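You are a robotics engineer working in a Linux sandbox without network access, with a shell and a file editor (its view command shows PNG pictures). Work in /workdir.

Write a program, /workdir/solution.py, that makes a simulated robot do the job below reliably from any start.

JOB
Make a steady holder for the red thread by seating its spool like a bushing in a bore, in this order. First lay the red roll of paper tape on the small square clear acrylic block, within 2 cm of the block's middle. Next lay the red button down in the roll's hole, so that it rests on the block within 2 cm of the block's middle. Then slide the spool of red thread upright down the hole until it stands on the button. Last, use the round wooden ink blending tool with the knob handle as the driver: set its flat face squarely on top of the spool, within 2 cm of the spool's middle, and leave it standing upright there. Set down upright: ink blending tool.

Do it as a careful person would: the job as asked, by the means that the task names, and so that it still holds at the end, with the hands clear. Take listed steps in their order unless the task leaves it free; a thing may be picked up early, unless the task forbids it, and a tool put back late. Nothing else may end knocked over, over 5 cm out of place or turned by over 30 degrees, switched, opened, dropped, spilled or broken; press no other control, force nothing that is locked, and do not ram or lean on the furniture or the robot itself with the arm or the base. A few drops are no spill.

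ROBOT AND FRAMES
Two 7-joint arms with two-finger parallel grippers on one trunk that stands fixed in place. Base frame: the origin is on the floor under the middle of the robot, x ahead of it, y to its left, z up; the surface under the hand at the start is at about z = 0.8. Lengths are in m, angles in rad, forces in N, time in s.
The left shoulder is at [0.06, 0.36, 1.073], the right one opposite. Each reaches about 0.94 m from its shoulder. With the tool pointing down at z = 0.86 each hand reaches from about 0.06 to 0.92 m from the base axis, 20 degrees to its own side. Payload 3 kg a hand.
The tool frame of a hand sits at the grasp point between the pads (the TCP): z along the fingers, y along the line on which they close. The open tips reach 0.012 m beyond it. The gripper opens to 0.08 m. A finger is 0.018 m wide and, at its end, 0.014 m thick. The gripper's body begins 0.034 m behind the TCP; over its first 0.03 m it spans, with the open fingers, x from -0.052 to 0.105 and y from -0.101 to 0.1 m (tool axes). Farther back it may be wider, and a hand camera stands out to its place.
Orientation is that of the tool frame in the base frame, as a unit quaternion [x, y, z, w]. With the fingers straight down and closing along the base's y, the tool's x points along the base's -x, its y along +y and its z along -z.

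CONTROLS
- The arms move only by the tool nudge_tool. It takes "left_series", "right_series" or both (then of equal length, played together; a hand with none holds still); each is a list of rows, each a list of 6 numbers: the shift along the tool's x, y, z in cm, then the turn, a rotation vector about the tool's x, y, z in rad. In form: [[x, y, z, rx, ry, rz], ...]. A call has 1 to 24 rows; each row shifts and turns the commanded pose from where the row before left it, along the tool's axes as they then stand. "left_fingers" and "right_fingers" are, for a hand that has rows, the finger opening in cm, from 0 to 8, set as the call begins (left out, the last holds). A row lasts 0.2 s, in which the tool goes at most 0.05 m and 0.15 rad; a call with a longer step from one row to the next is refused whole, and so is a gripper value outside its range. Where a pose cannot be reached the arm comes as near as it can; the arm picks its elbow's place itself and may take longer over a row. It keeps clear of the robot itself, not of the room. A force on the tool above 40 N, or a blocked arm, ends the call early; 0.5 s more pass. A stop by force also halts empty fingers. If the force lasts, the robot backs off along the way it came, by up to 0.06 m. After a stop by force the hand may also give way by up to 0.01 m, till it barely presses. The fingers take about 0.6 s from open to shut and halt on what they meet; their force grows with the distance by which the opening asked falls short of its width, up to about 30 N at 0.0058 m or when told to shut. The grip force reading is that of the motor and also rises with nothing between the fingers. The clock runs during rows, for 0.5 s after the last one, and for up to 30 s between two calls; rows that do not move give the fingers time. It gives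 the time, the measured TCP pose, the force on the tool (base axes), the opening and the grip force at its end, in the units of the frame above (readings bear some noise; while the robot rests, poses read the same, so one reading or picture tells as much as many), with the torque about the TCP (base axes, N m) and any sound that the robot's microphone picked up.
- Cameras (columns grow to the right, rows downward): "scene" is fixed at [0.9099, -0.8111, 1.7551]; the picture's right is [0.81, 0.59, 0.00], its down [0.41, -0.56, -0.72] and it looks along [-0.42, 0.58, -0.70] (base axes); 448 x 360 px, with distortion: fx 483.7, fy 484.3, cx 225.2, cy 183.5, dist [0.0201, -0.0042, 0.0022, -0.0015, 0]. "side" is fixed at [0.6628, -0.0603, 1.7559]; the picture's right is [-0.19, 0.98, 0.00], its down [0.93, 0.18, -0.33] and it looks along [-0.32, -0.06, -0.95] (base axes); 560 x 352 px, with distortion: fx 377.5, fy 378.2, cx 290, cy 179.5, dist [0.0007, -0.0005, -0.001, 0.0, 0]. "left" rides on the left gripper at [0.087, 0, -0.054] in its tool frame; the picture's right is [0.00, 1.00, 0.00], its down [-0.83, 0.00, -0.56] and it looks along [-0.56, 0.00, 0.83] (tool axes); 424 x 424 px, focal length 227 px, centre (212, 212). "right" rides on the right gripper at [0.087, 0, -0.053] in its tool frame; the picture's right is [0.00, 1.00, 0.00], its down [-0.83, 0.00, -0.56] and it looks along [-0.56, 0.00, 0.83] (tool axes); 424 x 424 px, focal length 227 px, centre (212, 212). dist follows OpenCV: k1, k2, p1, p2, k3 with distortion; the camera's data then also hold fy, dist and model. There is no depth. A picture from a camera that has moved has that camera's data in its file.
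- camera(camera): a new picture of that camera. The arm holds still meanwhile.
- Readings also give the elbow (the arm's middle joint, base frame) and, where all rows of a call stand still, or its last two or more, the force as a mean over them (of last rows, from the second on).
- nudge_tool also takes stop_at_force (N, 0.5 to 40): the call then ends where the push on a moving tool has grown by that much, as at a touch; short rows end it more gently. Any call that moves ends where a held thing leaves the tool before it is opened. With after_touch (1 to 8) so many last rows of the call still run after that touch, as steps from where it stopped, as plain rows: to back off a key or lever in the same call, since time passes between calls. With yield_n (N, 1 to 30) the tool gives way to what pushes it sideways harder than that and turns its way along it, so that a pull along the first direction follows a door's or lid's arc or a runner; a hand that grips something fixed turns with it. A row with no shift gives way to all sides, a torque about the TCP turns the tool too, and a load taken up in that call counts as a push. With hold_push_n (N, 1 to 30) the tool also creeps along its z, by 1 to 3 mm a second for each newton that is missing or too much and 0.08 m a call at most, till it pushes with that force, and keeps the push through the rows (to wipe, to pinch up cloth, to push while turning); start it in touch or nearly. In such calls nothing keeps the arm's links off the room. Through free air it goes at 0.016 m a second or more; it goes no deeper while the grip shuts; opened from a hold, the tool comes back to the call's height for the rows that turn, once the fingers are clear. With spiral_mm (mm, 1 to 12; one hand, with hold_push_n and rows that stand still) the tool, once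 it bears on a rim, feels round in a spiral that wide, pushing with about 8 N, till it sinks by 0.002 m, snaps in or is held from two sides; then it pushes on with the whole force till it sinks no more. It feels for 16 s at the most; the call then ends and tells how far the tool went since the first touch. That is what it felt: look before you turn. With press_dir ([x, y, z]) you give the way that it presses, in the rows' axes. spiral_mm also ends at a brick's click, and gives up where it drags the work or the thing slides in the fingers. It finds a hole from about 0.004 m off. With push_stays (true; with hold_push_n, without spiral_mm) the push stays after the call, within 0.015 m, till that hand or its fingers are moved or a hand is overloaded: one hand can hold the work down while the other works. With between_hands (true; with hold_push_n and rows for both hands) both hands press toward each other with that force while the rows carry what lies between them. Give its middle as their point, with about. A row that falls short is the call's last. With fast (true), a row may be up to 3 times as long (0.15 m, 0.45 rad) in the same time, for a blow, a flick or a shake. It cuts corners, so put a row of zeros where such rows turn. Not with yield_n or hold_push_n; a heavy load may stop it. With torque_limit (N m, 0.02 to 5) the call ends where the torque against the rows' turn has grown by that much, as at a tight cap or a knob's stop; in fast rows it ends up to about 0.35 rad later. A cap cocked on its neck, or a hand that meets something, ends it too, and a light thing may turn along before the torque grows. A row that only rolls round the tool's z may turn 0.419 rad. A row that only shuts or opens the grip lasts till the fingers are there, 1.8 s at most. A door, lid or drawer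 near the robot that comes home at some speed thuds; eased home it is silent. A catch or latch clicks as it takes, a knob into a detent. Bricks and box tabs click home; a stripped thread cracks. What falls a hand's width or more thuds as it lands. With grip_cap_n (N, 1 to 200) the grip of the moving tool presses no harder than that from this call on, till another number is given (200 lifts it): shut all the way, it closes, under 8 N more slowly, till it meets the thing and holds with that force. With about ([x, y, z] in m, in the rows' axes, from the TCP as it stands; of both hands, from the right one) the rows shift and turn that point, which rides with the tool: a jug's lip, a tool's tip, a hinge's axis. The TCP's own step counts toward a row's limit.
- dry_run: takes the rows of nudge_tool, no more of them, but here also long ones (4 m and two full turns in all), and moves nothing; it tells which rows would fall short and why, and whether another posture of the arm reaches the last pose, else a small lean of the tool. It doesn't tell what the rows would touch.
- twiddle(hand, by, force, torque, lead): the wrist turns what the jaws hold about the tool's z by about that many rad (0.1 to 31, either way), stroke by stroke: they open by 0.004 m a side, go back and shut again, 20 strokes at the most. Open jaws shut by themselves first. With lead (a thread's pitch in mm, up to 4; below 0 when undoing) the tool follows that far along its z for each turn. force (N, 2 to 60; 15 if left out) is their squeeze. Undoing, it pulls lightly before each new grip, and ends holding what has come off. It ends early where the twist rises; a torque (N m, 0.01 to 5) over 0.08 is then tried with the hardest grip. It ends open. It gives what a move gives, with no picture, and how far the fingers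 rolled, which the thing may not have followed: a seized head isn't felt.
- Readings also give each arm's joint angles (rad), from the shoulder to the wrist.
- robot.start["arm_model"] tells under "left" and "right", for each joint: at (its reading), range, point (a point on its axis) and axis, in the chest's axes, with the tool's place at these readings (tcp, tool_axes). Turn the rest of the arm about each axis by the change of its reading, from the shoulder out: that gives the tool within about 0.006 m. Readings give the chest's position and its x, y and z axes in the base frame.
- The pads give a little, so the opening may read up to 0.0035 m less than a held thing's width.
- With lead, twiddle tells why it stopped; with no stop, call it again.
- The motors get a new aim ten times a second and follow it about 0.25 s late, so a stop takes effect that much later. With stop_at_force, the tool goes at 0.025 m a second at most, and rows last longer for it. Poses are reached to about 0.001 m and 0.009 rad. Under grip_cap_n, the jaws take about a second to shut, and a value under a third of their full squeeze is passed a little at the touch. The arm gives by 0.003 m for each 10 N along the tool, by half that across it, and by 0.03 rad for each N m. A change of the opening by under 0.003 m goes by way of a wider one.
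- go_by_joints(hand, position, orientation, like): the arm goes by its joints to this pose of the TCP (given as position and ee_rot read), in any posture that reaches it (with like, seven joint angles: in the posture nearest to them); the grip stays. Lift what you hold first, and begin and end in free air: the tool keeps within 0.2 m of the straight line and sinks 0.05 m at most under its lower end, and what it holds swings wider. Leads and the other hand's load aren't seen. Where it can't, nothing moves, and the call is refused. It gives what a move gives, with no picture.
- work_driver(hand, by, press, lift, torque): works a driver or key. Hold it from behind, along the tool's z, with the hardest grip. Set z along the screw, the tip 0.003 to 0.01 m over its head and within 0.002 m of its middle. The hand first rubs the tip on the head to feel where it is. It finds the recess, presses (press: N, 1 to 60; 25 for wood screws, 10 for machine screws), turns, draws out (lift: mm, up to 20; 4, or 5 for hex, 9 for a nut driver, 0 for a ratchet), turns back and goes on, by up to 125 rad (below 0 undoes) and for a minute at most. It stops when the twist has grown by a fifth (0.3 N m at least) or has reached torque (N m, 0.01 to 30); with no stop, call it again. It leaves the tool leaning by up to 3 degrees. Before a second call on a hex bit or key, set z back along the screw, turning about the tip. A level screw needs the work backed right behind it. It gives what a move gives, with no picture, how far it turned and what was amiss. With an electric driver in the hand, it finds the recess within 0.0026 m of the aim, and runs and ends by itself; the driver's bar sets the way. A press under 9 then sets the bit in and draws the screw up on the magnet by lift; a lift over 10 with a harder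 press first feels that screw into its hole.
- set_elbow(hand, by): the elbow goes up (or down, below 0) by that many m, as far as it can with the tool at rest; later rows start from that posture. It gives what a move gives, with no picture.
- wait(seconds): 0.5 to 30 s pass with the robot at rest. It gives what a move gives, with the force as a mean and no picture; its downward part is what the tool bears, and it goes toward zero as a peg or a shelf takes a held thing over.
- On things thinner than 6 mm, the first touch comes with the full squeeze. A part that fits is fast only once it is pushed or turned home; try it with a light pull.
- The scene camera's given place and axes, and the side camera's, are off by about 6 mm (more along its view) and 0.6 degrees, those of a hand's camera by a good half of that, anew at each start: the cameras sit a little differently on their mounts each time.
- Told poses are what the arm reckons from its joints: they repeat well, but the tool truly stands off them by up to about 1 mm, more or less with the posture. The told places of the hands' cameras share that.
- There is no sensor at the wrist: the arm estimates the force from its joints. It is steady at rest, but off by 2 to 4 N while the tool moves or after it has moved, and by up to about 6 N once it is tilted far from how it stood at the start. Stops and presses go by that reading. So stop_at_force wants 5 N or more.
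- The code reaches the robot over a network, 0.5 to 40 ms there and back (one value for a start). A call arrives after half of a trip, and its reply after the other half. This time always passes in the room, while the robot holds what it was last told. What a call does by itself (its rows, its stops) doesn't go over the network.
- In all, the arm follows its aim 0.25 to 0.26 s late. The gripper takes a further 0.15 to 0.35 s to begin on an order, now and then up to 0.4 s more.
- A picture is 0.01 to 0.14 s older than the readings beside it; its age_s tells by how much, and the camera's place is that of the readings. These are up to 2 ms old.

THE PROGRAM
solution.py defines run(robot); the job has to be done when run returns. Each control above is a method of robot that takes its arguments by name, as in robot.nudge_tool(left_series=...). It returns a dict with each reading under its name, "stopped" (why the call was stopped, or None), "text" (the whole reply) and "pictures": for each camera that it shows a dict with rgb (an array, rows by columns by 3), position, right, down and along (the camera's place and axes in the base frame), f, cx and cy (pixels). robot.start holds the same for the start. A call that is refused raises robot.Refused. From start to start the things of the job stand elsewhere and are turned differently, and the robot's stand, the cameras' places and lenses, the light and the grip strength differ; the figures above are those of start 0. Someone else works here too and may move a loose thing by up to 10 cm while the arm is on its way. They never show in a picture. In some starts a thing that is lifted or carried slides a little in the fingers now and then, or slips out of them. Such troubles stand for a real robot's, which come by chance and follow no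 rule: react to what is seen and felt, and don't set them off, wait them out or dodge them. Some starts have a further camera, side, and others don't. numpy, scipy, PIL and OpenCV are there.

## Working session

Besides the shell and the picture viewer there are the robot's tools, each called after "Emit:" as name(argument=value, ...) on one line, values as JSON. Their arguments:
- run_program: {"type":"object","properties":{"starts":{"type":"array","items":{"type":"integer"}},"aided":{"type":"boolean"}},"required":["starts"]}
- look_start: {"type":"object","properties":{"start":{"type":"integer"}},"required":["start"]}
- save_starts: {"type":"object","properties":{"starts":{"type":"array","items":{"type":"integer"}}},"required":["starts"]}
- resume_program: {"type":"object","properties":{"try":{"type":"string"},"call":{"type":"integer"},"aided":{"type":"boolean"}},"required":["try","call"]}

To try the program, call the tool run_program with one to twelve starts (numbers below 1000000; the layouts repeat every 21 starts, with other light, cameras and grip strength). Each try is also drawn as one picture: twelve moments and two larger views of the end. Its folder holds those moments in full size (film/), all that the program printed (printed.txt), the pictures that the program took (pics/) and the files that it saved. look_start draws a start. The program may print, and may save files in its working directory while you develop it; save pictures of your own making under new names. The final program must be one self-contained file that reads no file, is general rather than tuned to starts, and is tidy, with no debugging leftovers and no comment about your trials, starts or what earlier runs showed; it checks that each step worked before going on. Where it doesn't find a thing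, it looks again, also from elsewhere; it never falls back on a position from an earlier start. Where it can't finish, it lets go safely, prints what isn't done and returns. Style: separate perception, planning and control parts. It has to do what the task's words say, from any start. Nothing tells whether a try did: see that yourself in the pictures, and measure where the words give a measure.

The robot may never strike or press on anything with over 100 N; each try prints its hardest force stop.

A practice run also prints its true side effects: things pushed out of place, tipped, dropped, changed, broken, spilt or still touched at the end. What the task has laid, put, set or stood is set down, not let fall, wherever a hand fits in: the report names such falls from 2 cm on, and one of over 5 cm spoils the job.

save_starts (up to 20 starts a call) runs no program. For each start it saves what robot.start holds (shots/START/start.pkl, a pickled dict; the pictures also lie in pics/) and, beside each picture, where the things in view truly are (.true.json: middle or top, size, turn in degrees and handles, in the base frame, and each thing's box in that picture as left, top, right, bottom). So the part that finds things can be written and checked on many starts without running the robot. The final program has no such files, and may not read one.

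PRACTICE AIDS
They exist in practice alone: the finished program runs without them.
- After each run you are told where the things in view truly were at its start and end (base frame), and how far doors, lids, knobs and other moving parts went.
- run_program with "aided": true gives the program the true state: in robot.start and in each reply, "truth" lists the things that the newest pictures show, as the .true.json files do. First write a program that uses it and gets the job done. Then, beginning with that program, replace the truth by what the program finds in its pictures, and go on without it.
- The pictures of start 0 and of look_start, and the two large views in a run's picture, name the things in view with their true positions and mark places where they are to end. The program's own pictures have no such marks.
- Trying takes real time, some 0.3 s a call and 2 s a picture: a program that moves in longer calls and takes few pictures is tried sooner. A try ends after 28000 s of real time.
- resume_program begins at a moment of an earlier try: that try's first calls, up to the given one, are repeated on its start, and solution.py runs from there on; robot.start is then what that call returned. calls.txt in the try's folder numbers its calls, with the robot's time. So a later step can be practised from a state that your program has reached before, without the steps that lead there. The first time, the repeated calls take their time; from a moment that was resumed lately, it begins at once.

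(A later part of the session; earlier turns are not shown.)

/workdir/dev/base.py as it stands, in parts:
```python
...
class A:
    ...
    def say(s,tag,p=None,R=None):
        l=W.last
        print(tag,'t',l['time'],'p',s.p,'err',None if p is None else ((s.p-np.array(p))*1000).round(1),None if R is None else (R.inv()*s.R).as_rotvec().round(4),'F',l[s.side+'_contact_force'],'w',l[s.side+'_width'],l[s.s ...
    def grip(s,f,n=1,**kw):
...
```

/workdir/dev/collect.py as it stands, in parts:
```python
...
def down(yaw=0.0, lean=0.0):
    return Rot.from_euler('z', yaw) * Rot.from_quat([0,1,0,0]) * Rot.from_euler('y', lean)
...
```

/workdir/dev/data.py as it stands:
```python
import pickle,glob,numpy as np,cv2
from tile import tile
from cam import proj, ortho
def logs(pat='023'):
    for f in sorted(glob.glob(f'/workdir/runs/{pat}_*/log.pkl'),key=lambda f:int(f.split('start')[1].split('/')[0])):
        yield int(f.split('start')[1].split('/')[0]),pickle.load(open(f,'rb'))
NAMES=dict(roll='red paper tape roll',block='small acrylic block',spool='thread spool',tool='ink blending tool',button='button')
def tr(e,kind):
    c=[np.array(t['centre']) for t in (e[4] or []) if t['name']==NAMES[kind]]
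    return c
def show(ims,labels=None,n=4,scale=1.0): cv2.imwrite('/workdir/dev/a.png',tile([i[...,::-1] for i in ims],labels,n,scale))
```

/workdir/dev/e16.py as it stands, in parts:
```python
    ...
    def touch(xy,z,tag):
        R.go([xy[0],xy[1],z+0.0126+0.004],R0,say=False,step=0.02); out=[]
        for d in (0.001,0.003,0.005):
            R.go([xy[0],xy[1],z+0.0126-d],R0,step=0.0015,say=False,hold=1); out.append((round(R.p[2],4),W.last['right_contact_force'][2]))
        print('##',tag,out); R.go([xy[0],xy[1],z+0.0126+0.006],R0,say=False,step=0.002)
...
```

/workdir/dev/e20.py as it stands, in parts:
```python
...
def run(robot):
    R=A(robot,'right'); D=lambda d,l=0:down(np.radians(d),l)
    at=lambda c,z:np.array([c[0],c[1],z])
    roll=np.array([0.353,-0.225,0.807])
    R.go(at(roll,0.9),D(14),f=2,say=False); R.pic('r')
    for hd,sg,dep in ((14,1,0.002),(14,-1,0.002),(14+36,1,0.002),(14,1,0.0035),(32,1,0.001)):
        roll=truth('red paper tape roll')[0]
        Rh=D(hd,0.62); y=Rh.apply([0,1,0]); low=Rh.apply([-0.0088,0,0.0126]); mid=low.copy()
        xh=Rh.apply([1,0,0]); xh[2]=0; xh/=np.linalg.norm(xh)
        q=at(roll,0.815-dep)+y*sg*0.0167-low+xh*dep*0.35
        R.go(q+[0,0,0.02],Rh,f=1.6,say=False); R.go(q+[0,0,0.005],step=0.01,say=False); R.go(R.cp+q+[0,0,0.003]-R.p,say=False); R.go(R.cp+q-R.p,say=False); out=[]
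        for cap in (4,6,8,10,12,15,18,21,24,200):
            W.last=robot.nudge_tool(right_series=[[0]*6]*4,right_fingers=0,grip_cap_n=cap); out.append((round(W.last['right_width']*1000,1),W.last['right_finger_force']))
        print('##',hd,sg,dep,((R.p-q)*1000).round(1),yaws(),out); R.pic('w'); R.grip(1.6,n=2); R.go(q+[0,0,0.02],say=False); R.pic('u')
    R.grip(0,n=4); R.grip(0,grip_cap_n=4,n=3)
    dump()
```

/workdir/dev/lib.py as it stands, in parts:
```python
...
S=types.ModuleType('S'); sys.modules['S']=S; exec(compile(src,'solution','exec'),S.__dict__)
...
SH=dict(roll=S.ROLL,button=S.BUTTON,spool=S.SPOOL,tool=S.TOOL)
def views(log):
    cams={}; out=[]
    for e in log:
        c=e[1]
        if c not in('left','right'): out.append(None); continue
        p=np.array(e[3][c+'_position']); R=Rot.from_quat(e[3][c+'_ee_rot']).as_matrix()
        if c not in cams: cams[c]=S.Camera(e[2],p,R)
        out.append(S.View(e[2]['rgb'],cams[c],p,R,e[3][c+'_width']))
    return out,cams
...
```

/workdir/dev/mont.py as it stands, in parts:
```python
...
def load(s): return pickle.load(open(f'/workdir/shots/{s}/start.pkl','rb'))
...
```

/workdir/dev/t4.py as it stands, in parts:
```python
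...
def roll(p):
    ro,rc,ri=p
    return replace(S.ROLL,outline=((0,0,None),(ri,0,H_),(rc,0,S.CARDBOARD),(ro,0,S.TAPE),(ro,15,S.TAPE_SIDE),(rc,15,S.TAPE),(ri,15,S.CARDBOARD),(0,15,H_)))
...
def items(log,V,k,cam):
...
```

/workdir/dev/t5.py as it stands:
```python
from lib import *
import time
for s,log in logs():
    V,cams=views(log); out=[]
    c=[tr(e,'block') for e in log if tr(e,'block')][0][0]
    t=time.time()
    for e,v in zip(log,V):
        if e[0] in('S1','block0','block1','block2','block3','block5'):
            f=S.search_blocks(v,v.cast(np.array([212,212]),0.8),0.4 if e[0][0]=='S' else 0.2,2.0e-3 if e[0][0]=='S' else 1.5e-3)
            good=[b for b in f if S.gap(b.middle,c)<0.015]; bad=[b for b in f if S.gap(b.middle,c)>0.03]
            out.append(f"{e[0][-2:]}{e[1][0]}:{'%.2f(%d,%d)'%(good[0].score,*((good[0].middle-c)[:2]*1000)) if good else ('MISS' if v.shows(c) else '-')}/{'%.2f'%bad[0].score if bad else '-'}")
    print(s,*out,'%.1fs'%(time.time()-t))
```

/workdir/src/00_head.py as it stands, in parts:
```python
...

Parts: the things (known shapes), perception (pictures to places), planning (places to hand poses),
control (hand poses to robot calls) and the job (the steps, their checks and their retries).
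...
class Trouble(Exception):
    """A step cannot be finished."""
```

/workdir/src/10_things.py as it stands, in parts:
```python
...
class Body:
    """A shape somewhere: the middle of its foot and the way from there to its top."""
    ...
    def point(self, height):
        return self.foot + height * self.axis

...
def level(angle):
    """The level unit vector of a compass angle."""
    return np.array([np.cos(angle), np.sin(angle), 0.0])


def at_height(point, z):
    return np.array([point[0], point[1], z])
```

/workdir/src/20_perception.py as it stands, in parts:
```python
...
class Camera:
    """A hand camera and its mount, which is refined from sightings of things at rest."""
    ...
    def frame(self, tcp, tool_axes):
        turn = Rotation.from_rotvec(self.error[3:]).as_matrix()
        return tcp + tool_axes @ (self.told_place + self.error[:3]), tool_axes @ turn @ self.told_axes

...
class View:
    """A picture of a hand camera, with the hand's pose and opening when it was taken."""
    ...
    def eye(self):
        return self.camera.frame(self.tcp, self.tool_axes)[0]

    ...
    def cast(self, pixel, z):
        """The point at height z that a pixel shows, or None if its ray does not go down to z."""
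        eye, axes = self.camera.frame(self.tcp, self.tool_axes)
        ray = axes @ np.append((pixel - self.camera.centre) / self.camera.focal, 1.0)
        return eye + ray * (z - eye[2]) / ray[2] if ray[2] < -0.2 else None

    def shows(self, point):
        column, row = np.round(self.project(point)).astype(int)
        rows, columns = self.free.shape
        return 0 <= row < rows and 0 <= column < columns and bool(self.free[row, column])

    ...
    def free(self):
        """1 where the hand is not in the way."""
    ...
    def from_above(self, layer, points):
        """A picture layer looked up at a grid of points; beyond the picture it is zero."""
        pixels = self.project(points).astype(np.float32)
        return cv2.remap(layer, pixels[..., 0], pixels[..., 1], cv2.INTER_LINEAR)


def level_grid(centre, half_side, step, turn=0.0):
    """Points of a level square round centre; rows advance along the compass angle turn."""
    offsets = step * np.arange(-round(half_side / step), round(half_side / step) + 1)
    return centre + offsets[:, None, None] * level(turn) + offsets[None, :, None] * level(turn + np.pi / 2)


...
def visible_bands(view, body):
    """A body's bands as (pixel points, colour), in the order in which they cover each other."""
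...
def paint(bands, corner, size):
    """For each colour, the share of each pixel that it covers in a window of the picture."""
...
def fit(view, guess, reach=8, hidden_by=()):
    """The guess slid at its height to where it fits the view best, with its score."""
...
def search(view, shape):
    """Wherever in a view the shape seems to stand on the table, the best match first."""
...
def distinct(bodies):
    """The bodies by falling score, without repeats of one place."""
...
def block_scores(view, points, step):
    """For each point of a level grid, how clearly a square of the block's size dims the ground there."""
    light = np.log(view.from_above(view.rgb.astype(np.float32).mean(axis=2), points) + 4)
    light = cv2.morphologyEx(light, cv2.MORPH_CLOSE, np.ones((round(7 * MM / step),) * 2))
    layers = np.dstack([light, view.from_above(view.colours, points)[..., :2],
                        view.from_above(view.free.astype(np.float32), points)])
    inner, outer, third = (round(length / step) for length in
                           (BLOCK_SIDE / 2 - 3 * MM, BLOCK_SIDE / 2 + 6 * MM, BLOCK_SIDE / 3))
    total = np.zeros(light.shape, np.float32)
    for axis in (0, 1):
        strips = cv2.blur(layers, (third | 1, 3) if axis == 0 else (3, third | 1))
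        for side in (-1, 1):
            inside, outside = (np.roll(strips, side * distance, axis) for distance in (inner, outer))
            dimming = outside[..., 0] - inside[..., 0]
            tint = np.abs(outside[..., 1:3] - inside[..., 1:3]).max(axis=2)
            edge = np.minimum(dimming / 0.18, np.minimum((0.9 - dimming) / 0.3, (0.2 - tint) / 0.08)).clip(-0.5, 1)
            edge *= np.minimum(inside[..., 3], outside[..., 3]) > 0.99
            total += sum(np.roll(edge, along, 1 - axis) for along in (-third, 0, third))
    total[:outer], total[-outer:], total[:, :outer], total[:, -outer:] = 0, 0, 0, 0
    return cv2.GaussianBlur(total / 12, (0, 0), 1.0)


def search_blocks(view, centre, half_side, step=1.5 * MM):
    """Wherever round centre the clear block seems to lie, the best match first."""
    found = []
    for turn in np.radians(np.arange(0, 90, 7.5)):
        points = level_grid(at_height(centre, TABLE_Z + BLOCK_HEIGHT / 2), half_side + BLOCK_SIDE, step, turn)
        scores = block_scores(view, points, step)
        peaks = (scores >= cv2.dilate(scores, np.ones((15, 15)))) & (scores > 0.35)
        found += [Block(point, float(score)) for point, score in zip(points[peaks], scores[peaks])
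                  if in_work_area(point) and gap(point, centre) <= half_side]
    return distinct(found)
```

```bash
cd /workdir/src; python3 - <<'E'
s=open('20_perception.py').read()
s=s.replace('''    total = np.zeros(light.shape, np.float32)
''','''    sides = []
''').replace('''            edge = np.minimum(dimming / 0.18, np.minimum((0.9 - dimming) / 0.3, (0.2 - tint) / 0.08)).clip(-0.5, 1)
''','''            clear = np.minimum((0.9 - dimming) / 0.3, (0.2 - tint) / 0.08)
            edge = np.minimum(np.tanh(dimming / 0.13), clear).clip(-0.5, 1)
''').replace('''            total += sum(np.roll(edge, along, 1 - axis) for along in (-third, 0, third))
''','''            sides.append(sum(np.roll(edge, along, 1 - axis) for along in (-third, 0, third)) / 3)
    total = 0.7 * np.mean(sides, axis=0) + 0.3 * np.min(sides, axis=0)
''').replace('cv2.GaussianBlur(total / 12, (0, 0), 1.0)','cv2.GaussianBlur(total, (0, 0), 1.0)').replace('(scores > 0.35)','(scores > 0.3)')
s+='''

def rank(views, shape):
    """Likely places of a standing thing, the best first, judged by all the views that show them."""
    leads = []
    for lead in distinct([body for view in views for body in search(view, shape) if body.score > 0.5])[:8]:
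        fits = [fit(view, lead, reach=5) for view in views
                if view.shows(lead.middle) and np.linalg.norm(lead.middle - view.eye) < 0.55]
        scores = [body.score for body in fits if body.score > 0]
        leads.append(replace(lead, score=(sum(scores) + 0.5) / (len(scores) + 1)))
    return [lead for lead in distinct(leads) if lead.score > 0.5]


def rank_blocks(views):
    """Likely places of the clear block, the best first, judged by the best two views of each."""
    found = [search_blocks(view, view.cast(view.camera.centre, TABLE_Z), 0.35, 2 * MM) for view in views]
    leads = []
    for lead in distinct(sum(found, [])):
        scores = sorted(max([block.score for block in blocks if gap(block.middle, lead.middle) < 20 * MM], default=0.3)
                        for blocks in found)
        leads.append(replace(lead, score=float(np.mean(scores[-2:]))))
    return [lead for lead in distinct(leads) if lead.score > 0.45]


def triangulate(views, guess, hidden_by=()):
    """The body placed in all three directions from views of different sides; None if they disagree.

    hidden_by gives, for each view, the bodies that may cover it.
    """
    body = guess
    for reach in (14, 4):
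        fits = [fit(view, body, reach, hiding) for view, hiding in zip(views, hidden_by or [()] * len(views))]
        rays = [found.middle - view.eye for view, found in zip(views, fits)]
        sideways = [np.eye(3) - np.outer(ray, ray) / (ray @ ray) for ray in rays]
        middle = np.linalg.solve(sum(sideways), sum(flat @ view.eye for flat, view in zip(sideways, views)))
        if np.linalg.norm(middle - body.middle) > 40 * MM:
            return None
        body = replace(body.moved(middle - body.middle), score=float(np.mean([found.score for found in fits])))
    miss = max(np.linalg.norm(flat @ (middle - view.eye)) for flat, view in zip(sideways, views))
    return body if miss < 1.5 * MM and body.score >= body.shape.least_score else None


def clutter_round(view, body):
    """Points near a thing where something other than the bare table shows."""
    points = level_grid(body.point(3 * MM), 70 * MM, 2 * MM)
    own = paint(visible_bands(view, body), np.zeros(2), view.free.shape[::-1])[1].sum(axis=2)
    seen = view.from_above(view.free * (cv2.dilate(own, np.ones((7, 7))) == 0), points) > 0
    hue = view.from_above(view.colours, points)[..., :2]
    return points[seen & (np.abs(hue - TABLE[:2]).max(axis=2) > 0.17)]
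'''
open('20_perception.py','w').write(s)
E
cat > 30_planning.py <<'E'


# =====================================================================================
# Planning
# =====================================================================================

FINGERS_DOWN = Rotation.from_quat([0, 1, 0, 0])
WRIST_BEHIND_TCP = 0.207
WRIST_OFFSET = 0.088
WRIST_REACH = (0.235, 0.708)  # nearest and farthest from the shoulder, with a margin
HEADING_RANGE = (-1.8, 3.35)  # that the last joint allows, counted from the arm's own direction
FINGERTIP = 12.6 * MM         # beyond the TCP
FINGER_WIDTH = 18 * MM
FINGER_ROOM = 16 * MM         # opening beyond a thing's width when taking it or letting it go
LEANS = (0.0, 0.25, 0.42, 0.6)
LOOK_DISTANCE = 85 * MM       # from the TCP to the top of what is looked at
UNDER_CAMERA = 80 * MM        # along the tool's x


@dataclass(frozen=True)
class Pose:
    """A pose of the TCP. The camera looks along the compass angle heading; lean raises its side."""
    position: np.ndarray
    heading: float
    lean: float = 0.0

    @property
    def axes(self):
        return (Rotation.from_euler("z", self.heading) * FINGERS_DOWN * Rotation.from_euler("y", self.lean)).as_matrix()

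    def moved(self, shift):
        return replace(self, position=self.position + shift)

    def at_least(self, z):
        return replace(self, position=at_height(self.position, max(z, self.position[2])))


def bearing(shoulder, point):
    return float(np.arctan2(point[1] - shoulder[1], point[0] - shoulder[0]))


def reach_margin(shoulder, pose):
    """How far a pose lies within an arm's reach; below zero it does not."""
    if not HEADING_RANGE[0] <= pose.heading - bearing(shoulder, pose.position) <= HEADING_RANGE[1]:
        return -1.0
    along = pose.axes[:, 2]
    flange = pose.position - WRIST_BEHIND_TCP * along - shoulder
    outward = flange - (flange @ along) * along
    distance = np.linalg.norm(flange - WRIST_OFFSET * outward / np.linalg.norm(outward))
    return float(min(distance - WRIST_REACH[0], WRIST_REACH[1] - distance))


def path(shoulder, start, goal, step):
    """Poses from start to goal that swing round the shoulder, so that they stay within reach."""
    first, last = (np.array([gap(pose.position, shoulder), bearing(shoulder, pose.position), pose.position[2],
                             pose.heading, pose.lean]) for pose in (start, goal))
    change = last - first
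    length = np.linalg.norm([change[0], change[1] * max(first[0], last[0]), change[2]])
    count = int(max(1, np.ceil(length / step), np.ceil(np.hypot(*change[3:]) / 0.135)))
    return [Pose(at_height(shoulder + radius * level(angle), z), heading, lean)
            for radius, angle, z, heading, lean in np.linspace(first, last, count + 1)[1:]]


def headings(shoulder, point):
    return bearing(shoulder, point) + np.radians(np.arange(-90, 181, 15))


def vantage(point, heading, lean=0.0, ahead=0.0, distance=LOOK_DISTANCE):
    """The pose from which a point lies at (ahead, 0, distance) in the tool frame."""
    pose = Pose(point, heading, lean)
    return pose.moved(-pose.axes @ np.array([ahead, 0.0, distance]))


def overhead_vantage(shoulder, point, heading, distance, lowest):
    """A pose with the camera straight over a point, turned as little as may be from heading."""
    poses = [vantage(point, option, 0.0, UNDER_CAMERA, distance).at_least(lowest)
             for option in [heading, *headings(shoulder, point)]]
    poses = [pose for pose in poses if reach_margin(shoulder, pose) > 0]
    return min(poses, key=lambda pose: abs(pose.heading - heading), default=None)


def slant_vantage(shoulder, point, heading, distance, lowest):
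    """A pose with the camera looking aslant at a point, turned as little as may be from heading."""
    for ahead in (0.0, -30 * MM, -60 * MM, -90 * MM):
        poses = [vantage(point, option, 0.0, ahead, distance).at_least(lowest)
                 for option in [heading, *headings(shoulder, point)]]
        poses = [pose for pose in poses if reach_margin(shoulder, pose) > 0]
        if poses:
            return min(poses, key=lambda pose: abs(pose.heading - heading))
    return None


def calibration_tour(shoulder, body, lowest):
    """Reachable poses that show a thing from many sides and in many parts of the picture."""
    tour = [vantage(body.top, bearing(shoulder, body.foot) + turn, 0.0, ahead, LOOK_DISTANCE + higher).at_least(lowest)
            for turn, ahead, higher in ((3.0, -0.05, 0), (2.2, 0.07, 0), (1.5, 0, 0.05), (0.6, 0.07, 0),
                                        (-0.4, -0.06, 0), (-1.5, 0, 0))]
    return [pose for pose in tour if reach_margin(shoulder, pose) > 0]


def tip_depth(lean):
    """How far the fingertips' lowest edge is under the TCP."""
    return FINGERTIP * np.cos(lean) + FINGER_WIDTH / 2 * abs(np.sin(lean))


def grip_pose(body, heading, lean):
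    """The pose in which a standing thing is gripped; the fingertips end as low at any lean."""
    return Pose(body.point(body.shape.grip_height + tip_depth(lean) - FINGERTIP), heading, lean)


def finger_points(opening):
    return np.array([(x, side * (opening / 2 + out), z) for side in (-1, 1) for x in (-9 * MM, 0, 9 * MM)
                     for z, widest in ((FINGERTIP, 14 * MM), (0, 17 * MM), (-17 * MM, 28 * MM))
                     for out in np.linspace(0, widest, 4)])


PALM_POINTS = np.array([(x, y, -34 * MM) for x in np.linspace(-0.052, 0.105, 17) for y in np.linspace(-0.1, 0.1, 21)])


def clearance(pose, opening, obstacles):
    """The least distance from the hand, come down to a pose, to the given bodies."""
    points = pose.position + np.vstack([finger_points(opening), PALM_POINTS]) @ pose.axes.T
    least = 1.0
    for body in obstacles:
        spread = np.hypot(*body.axis[:2])
        for radius, height, _ in body.shape.outline:
            centre = body.point(MM * height)
            beside = np.hypot(*(points - centre)[:, :2].T) - MM * radius
            above = points[:, 2] - centre[2] - MM * radius * spread
            least = min(least, np.maximum(beside, above).min())
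    return float(least)


def clutter_under(pose, opening, clutter):
    """The area in cm2 of unknown things at or just beside the places of the fingertips."""
    local = (clutter - pose.position) @ Pose(pose.position, pose.heading).axes
    under = (np.abs(local[:, 0]) < 13 * MM) & (np.abs(local[:, 1]) < opening / 2 + 19 * MM)
    return 0.04 * under.sum()


def best_grip(shoulder, body, lean, obstacles, clutter=None, near=None):
    """(cost, pose) of the best heading in which to hold a standing thing, or (inf, None)."""
    opening = body.shape.grip_width + FINGER_ROOM
    best = (np.inf, None)
    for heading in headings(shoulder, body.foot):
        pose = grip_pose(body, heading, lean)
        margin = min(reach_margin(shoulder, pose), reach_margin(shoulder, pose.moved(0.08 * UP)))
        room = clearance(pose, opening, obstacles) if margin > 0 else -1
        if room > 1 * MM:
            cost = (0.2 * abs(heading - (bearing(shoulder, body.foot) if near is None else near))
                    + max(0, 15 * MM - room) / (3 * MM) + max(0, 30 * MM - margin) / (30 * MM))
            if clutter is not None and body.shape.grip_height < 30 * MM:
                cost += clutter_under(pose, opening, clutter)
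            best = min(best, (cost, pose), key=lambda option: option[0])
    return best


@dataclass(frozen=True)
class Transfer:
    """Which arm takes a thing in which pose, and in which pose it sets it down."""
    side: str
    pick: Pose
    place: Pose


def plan_transfer(shoulders, body, foot, obstacles, favourite=None):
    """The easiest way to bring a standing thing's foot to a new place, or None."""
    plans = []
    for side, shoulder in shoulders.items():
        for lean in LEANS:
            pick_lean = 0.0 if body.shape is BUTTON and lean < 0.5 else lean  # a button falls flat by itself
            pick_cost, pick = best_grip(shoulder, body, pick_lean, obstacles)
            place_cost, place = best_grip(shoulder, Body(body.shape, foot), lean, obstacles)
            if pick and place:
                plans.append((pick_cost + place_cost + 6 * lean + 0.3 * (side != favourite), Transfer(side, pick, place)))
    return min(plans, key=lambda plan: plan[0], default=(0, None))[1]
E
cat > 40_control.py <<'E'


# =====================================================================================
# Control
# =====================================================================================

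FAST_STEP = 45 * MM   # per row of 0.2 s
CARRY_STEP = 22 * MM
TOUCH_STEP = 2 * MM
TOUCH_FORCE = 6.0
WIDE_OPEN = 80 * MM
MOST_ROWS = 24


class Arm:
    """One arm with its gripper and camera. It keeps track of the pose that it was last told."""

    def __init__(self, robot, side):
        self.robot, self.side = robot, side
        self.readings = start = robot.start
        chest = np.array(start["chest position"])
        self.shoulder = chest + np.array(start["arm_model"][side]["point"][1]) @ np.array(start["chest axes"])
        self.aim = Pose(self.tcp, 0.0)
        self.aim_axes = self.axes
        self.adopt_pose()
        self.camera = Camera(start["pictures"][side], self.tcp, self.axes)
        self.load = None  # the held body, in the tool frame

    @property
    def tcp(self):
        return np.array(self.readings[self.side + "_position"])

    @property
    def axes(self):
        return Rotation.from_quat(self.readings[self.side + "_ee_rot"]).as_matrix()

    @property
    def opening(self):
        return self.readings[self.side + "_width"]

    @property
    def carried(self):
        """The held body in the base frame, as a list of one or none."""
        if self.load is None:
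            return []
        return [replace(self.load, foot=self.tcp + self.axes @ self.load.foot, axis=self.axes @ self.load.axis)]

    def take(self, body):
        self.load = replace(body, foot=(body.foot - self.tcp) @ self.axes, axis=body.axis @ self.axes)

    def adopt_pose(self):
        """Take the measured pose as the aim, as the robot does when it is stopped."""
        closing, along = self.axes[:, 1], self.axes[:, 2]
        turn = np.arctan2(-closing[0], closing[1]) - self.aim.heading
        heading = self.aim.heading + (turn + np.pi) % (2 * np.pi) - np.pi
        self.aim = Pose(self.tcp, heading, float(np.arctan2(-along @ level(heading), -along[2])))
        self.aim_axes = self.axes

    def play(self, poses, opening=None, **options):
        """Go through the poses, one a row; gives the reason if the robot stopped early."""
        for first in range(0, len(poses), MOST_ROWS):
            rows, position, axes = [], self.aim.position, self.aim_axes
            for pose in poses[first:first + MOST_ROWS]:
                turn = Rotation.from_matrix(axes.T @ pose.axes).as_rotvec()
                rows.append([*map(float, 100 * (pose.position - position) @ axes), *map(float, turn)])
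                position, axes = pose.position, pose.axes
            orders = {self.side + "_series": rows}
            if opening is not None:
                orders[self.side + "_fingers"] = float(np.clip(100 * opening, 0, 8))
            try:
                self.readings = self.robot.nudge_tool(**orders, **options)
            except self.robot.Refused as refusal:
                raise Trouble(f"the robot refused a move ({refusal})") from refusal
            self.aim, self.aim_axes = pose, axes
            if self.readings["stopped"]:
                return self.readings["stopped"]
        return None

    def move(self, goal, opening=None):
        """Go to a pose through free air."""
        for _ in range(3):
            step = FAST_STEP if self.load is None else CARRY_STEP
            stopped = self.play(path(self.shoulder, self.aim, goal, step), opening)
            turn = Rotation.from_matrix(goal.axes.T @ self.axes).magnitude()
            if not stopped and np.linalg.norm(self.tcp - goal.position) < 4 * MM and turn < 0.025:
                return self.check_load()
            self.adopt_pose()
            self.check_load()
            if stopped:
                raise Trouble(f"the {self.side} arm was stopped ({stopped})")
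        raise Trouble(f"the {self.side} arm cannot reach {goal.position.round(3)}")

    def travel(self, goal, height, opening=None):
        """Go to a pose by way of a safe height of the TCP."""
        if self.aim.position[2] < height - 2 * MM:
            self.move(self.aim.at_least(height))
        self.move(goal.at_least(height), opening)
        if goal.position[2] < height:
            self.move(goal)

    def settle(self, position, local=np.zeros(3), within=0.2 * MM):
        """Take out the last level error of a point that is fixed in the tool frame."""
        for _ in range(4):
            error = at_height(position - self.tcp - self.axes @ local, 0.0)
            if np.linalg.norm(error) < within:
                break
            self.play([self.aim.moved(error)])

    def lower(self, depth, force=TOUCH_FORCE, step=TOUCH_STEP):
        """Go straight down by depth at most; True if the hand was stopped by a touch."""
        start = self.aim
        stopped = self.play(path(self.shoulder, start, start.moved(-depth * UP), step), stop_at_force=force)
        if stopped:
            self.aim = replace(start, position=at_height(start.position, self.tcp[2]))
        self.check_load()
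        return bool(stopped)

    def set_opening(self, opening):
        self.play([self.aim], opening)

    def check_load(self):
        if self.load is not None and self.opening < self.load.shape.grip_width - 12 * MM:
            name, self.load = self.load.shape.name, None
            raise Trouble(f"the {name} slipped out of the fingers")

    def look(self):
        picture = self.robot.camera(camera=self.side)["pictures"][self.side]
        return View(np.asarray(picture["rgb"]), self.camera, self.tcp, self.axes, self.opening)
E
cd ../dev; python3 t5.py; cat > t6.py <<'E'
from lib import *
import json
shoulders=dict(left=np.array([.06,.36,1.073]),right=np.array([.06,-.36,1.073]))
for s in range(21):
    d=json.load(open(glob.glob(f'/workdir/shots/{s}/pics/*right*.true.json')[0]))['things']
    g=lambda n:[np.array(t['centre']) for t in d if t['name']==n]
    b=g(NAMES['block'])[0]; btn=max(g('button'),key=lambda c:np.linalg.norm(c[:2]-b[:2]-[-.157,-.192]))
    B={k:S.Body(SH[k],S.at_height(btn if k=='button' else g(NAMES[k])[0],.8)) for k in SH}
    out=[]
    for k,z in (('roll',.814),('button',.830),('spool',.8284),('tool',.8714)):
        p=S.plan_transfer(shoulders,B[k],S.at_height(b,z),[x for n,x in B.items() if n!=k and S.gap(x.foot,b)>.01])
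        if p: out.append(f"{k} {p.side[0]} l{p.place.lean} h{p.pick.heading-S.bearing(shoulders[p.side],B[k].foot):.1f}/{p.place.heading-S.bearing(shoulders[p.side],b):.1f} c{1000*min(.099,S.clearance(p.pick,SH[k].grip_width+.016,[x for n,x in B.items() if n!=k])):.0f}")
        else: out.append(k+' NONE')
        B[k]=S.Body(SH[k],S.at_height(b,z))
    print(s,' | '.join(out))
E
python3 t6.py
```

```text
1 S1l:-/0.72 S1r:0.32(-1,-7)/0.57 k0r:0.97(0,-6)/0.34 k1r:0.94(0,-7)/0.38 k2r:0.83(5,-8)/- k3r:0.92(3,0)/0.32 k5l:0.97(1,0)/0.50 4.9s
2 S1l:MISS/0.77 S1r:0.92(6,0)/0.64 k0r:0.96(1,-6)/0.56 k1r:0.93(0,-5)/0.32 k2r:0.91(3,-5)/- k3r:0.92(3,-1)/0.36 k5l:0.94(0,-2)/0.53 5.8s
3 S1l:-/0.58 S1r:-/0.64 k0r:0.97(-3,-2)/0.46 k1r:0.93(-2,-2)/0.43 k2r:0.80(0,-9)/0.34 k3r:0.92(2,-4)/0.33 k5l:0.97(-2,0)/0.57 5.7s
4 S1l:-/0.64 S1r:-/0.53 k0r:0.96(0,0)/0.33 k1r:0.94(0,0)/0.34 k2r:0.75(1,-8)/- k3r:0.94(3,-5)/0.37 k5l:0.95(0,-2)/0.52 5.5s
5 S1l:0.77(2,2)/0.56 S1r:0.80(7,4)/0.71 k0r:0.92(2,3)/0.39 k1r:0.88(2,1)/0.34 k2r:0.79(0,-5)/0.41 k3r:0.88(1,-7)/0.66 k5l:0.98(1,0)/0.50 5.7s
6 S1l:0.72(7,4)/0.61 S1r:0.76(2,8)/0.59 k0r:0.96(-1,1)/0.47 k1r:0.96(-1,1)/0.45 k2r:0.92(0,-5)/0.38 k3r:0.97(4,-4)/- k5l:0.99(0,-2)/0.48 5.5s
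7 S1l:0.34(7,11)/0.77 S1r:-/0.62 k0r:0.94(-5,-6)/0.46 k1r:0.94(-7,-6)/0.44 k2r:0.94(0,-7)/- k3r:-/0.35 k5l:0.66(-3,6)/0.34 5.6s
8 S1l:0.71(3,1)/0.61 S1r:0.72(0,5)/0.73 k0r:0.89(0,0)/0.63 k1r:0.81(0,1)/0.34 k2r:0.75(1,-6)/0.69 k3r:0.90(1,-4)/0.73 k5l:0.97(2,-2)/0.55 5.5s
9 S1l:0.82(8,7)/0.81 S1r:0.79(4,0)/0.55 k0r:0.98(1,-5)/0.33 k1r:0.96(1,-6)/0.48 k2r:0.78(4,-5)/0.32 k3r:0.93(2,0)/0.67 k5l:0.98(3,-1)/0.46 5.5s
10 S1l:0.70(6,8)/0.58 S1r:0.72(4,-2)/0.68 k0r:0.88(4,-2)/0.41 k1r:0.76(3,-1)/0.35 k2r:0.78(4,-2)/0.36 k3r:0.84(-1,0)/- k5l:0.95(2,0)/0.53 5.6s
0 roll l l0.0 h0.0/0.0 c99 | button r l0.0 h0.0/0.0 c99 | spool r l0.0 h2.4/0.0 c19 | tool l l0.0 h0.0/0.0 c99
1 roll r l0.0 h2.1/0.0 c9 | button r l0.0 h0.0/0.0 c99 | spool r l0.0 h-0.5/0.0 c19 | tool r l0.0 h0.0/0.0 c99
2 roll r l0.0 h0.0/0.0 c50 | button r l0.0 h0.0/0.0 c99 | spool r l0.0 h1.3/0.0 c18 | tool r l0.0 h0.0/0.0 c99
3 roll r l0.0 h0.0/0.0 c49 | button l l0.0 h0.0/0.0 c90 | spool l l0.0 h0.0/0.0 c99 | tool l l0.0 h0.0/0.0 c99
4 roll r l0.0 h-0.8/0.0 c16 | button r l0.0 h0.0/0.0 c99 | spool l l0.0 h0.0/0.0 c86 | tool r l0.0 h0.0/0.0 c99
5 roll r l0.0 h-0.3/0.0 c15 | button r l0.0 h1.8/0.0 c12 | spool l l0.0 h0.0/0.0 c99 | tool l l0.0 h0.0/0.0 c48
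6 roll l l0.0 h0.0/0.0 c97 | button l l0.0 h0.0/0.0 c99 | spool r l0.0 h3.1/0.0 c21 | tool l l0.0 h0.0/0.0 c99
7 roll l l0.42 h0.0/3.1 c21 | button l l0.42 h0.0/3.1 c99 | spool l l0.42 h0.0/3.1 c39 | tool l l0.42 h0.0/3.1 c99
8 roll l l0.25 h-1.6/0.0 c17 | button r l0.0 h0.0/0.0 c99 | spool l l0.0 h0.0/0.0 c34 | tool l l0.0 h0.0/0.0 c99
9 roll l l0.0 h0.0/0.0 c78 | button r l0.0 h0.0/0.0 c99 | spool r l0.0 h1.6/0.0 c22 | tool l l0.0 h0.0/0.0 c99
10 roll l l0.0 h0.0/0.0 c39 | button l l0.0 h0.0/0.0 c29 | spool l l0.0 h0.0/0.0 c27 | tool l l0.0 h0.0/0.0 c99
11 roll l l0.0 h0.0/0.0 c52 | button l l0.0 h0.0/0.0 c99 | spool l l0.0 h-1.0/0.0 c16 | tool l l0.0 h0.0/0.0 c99
12 roll l l0.0 h0.0/0.0 c49 | button l l0.0 h0.0/0.0 c77 | spool l l0.0 h0.0/0.0 c70 | tool l l0.0 h0.0/0.0 c99
13 roll r l0.0 h0.0/0.0 c49 | button l l0.0 h0.0/0.0 c99 | spool l l0.0 h0.0/0.0 c82 | tool r l0.0 h0.0/0.0 c99
14 roll l l0.0 h0.0/0.0 c99 | button r l0.0 h0.0/0.0 c99 | spool r l0.0 h1.6/0.0 c23 | tool l l0.0 h0.0/0.0 c99
15 roll l l0.0 h-1.3/0.0 c9 | button l l0.0 h0.0/0.0 c99 | spool r l0.0 h1.8/0.0 c27 | tool l l0.0 h0.0/0.0 c99
16 roll l l0.0 h0.0/0.0 c64 | button l l0.0 h0.0/0.0 c17 | spool l l0.0 h0.0/0.0 c99 | tool l l0.0 h0.0/0.0 c99
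17 roll l l0.0 h0.0/0.0 c78 | button l l0.0 h0.0/0.0 c87 | spool r l0.0 h0.0/0.0 c41 | tool l l0.0 h0.0/0.0 c99
18 roll r l0.0 h0.0/0.0 c23 | button r l0.0 h0.0/0.0 c79 | spool l l0.0 h0.0/0.0 c99 | tool l l0.0 h0.0/0.0 c99
19 roll l l0.0 h0.0/0.0 c34 | button r l0.0 h0.0/0.0 c99 | spool l l0.0 h0.0/0.0 c84 | tool l l0.0 h0.0/0.0 c99
20 roll l l0.0 h0.0/0.0 c16 | button l l0.0 h0.0/0.0 c99 | spool l l0.0 h0.0/0.0 c99 | tool l l0.0 h0.0/0.0 c99
```

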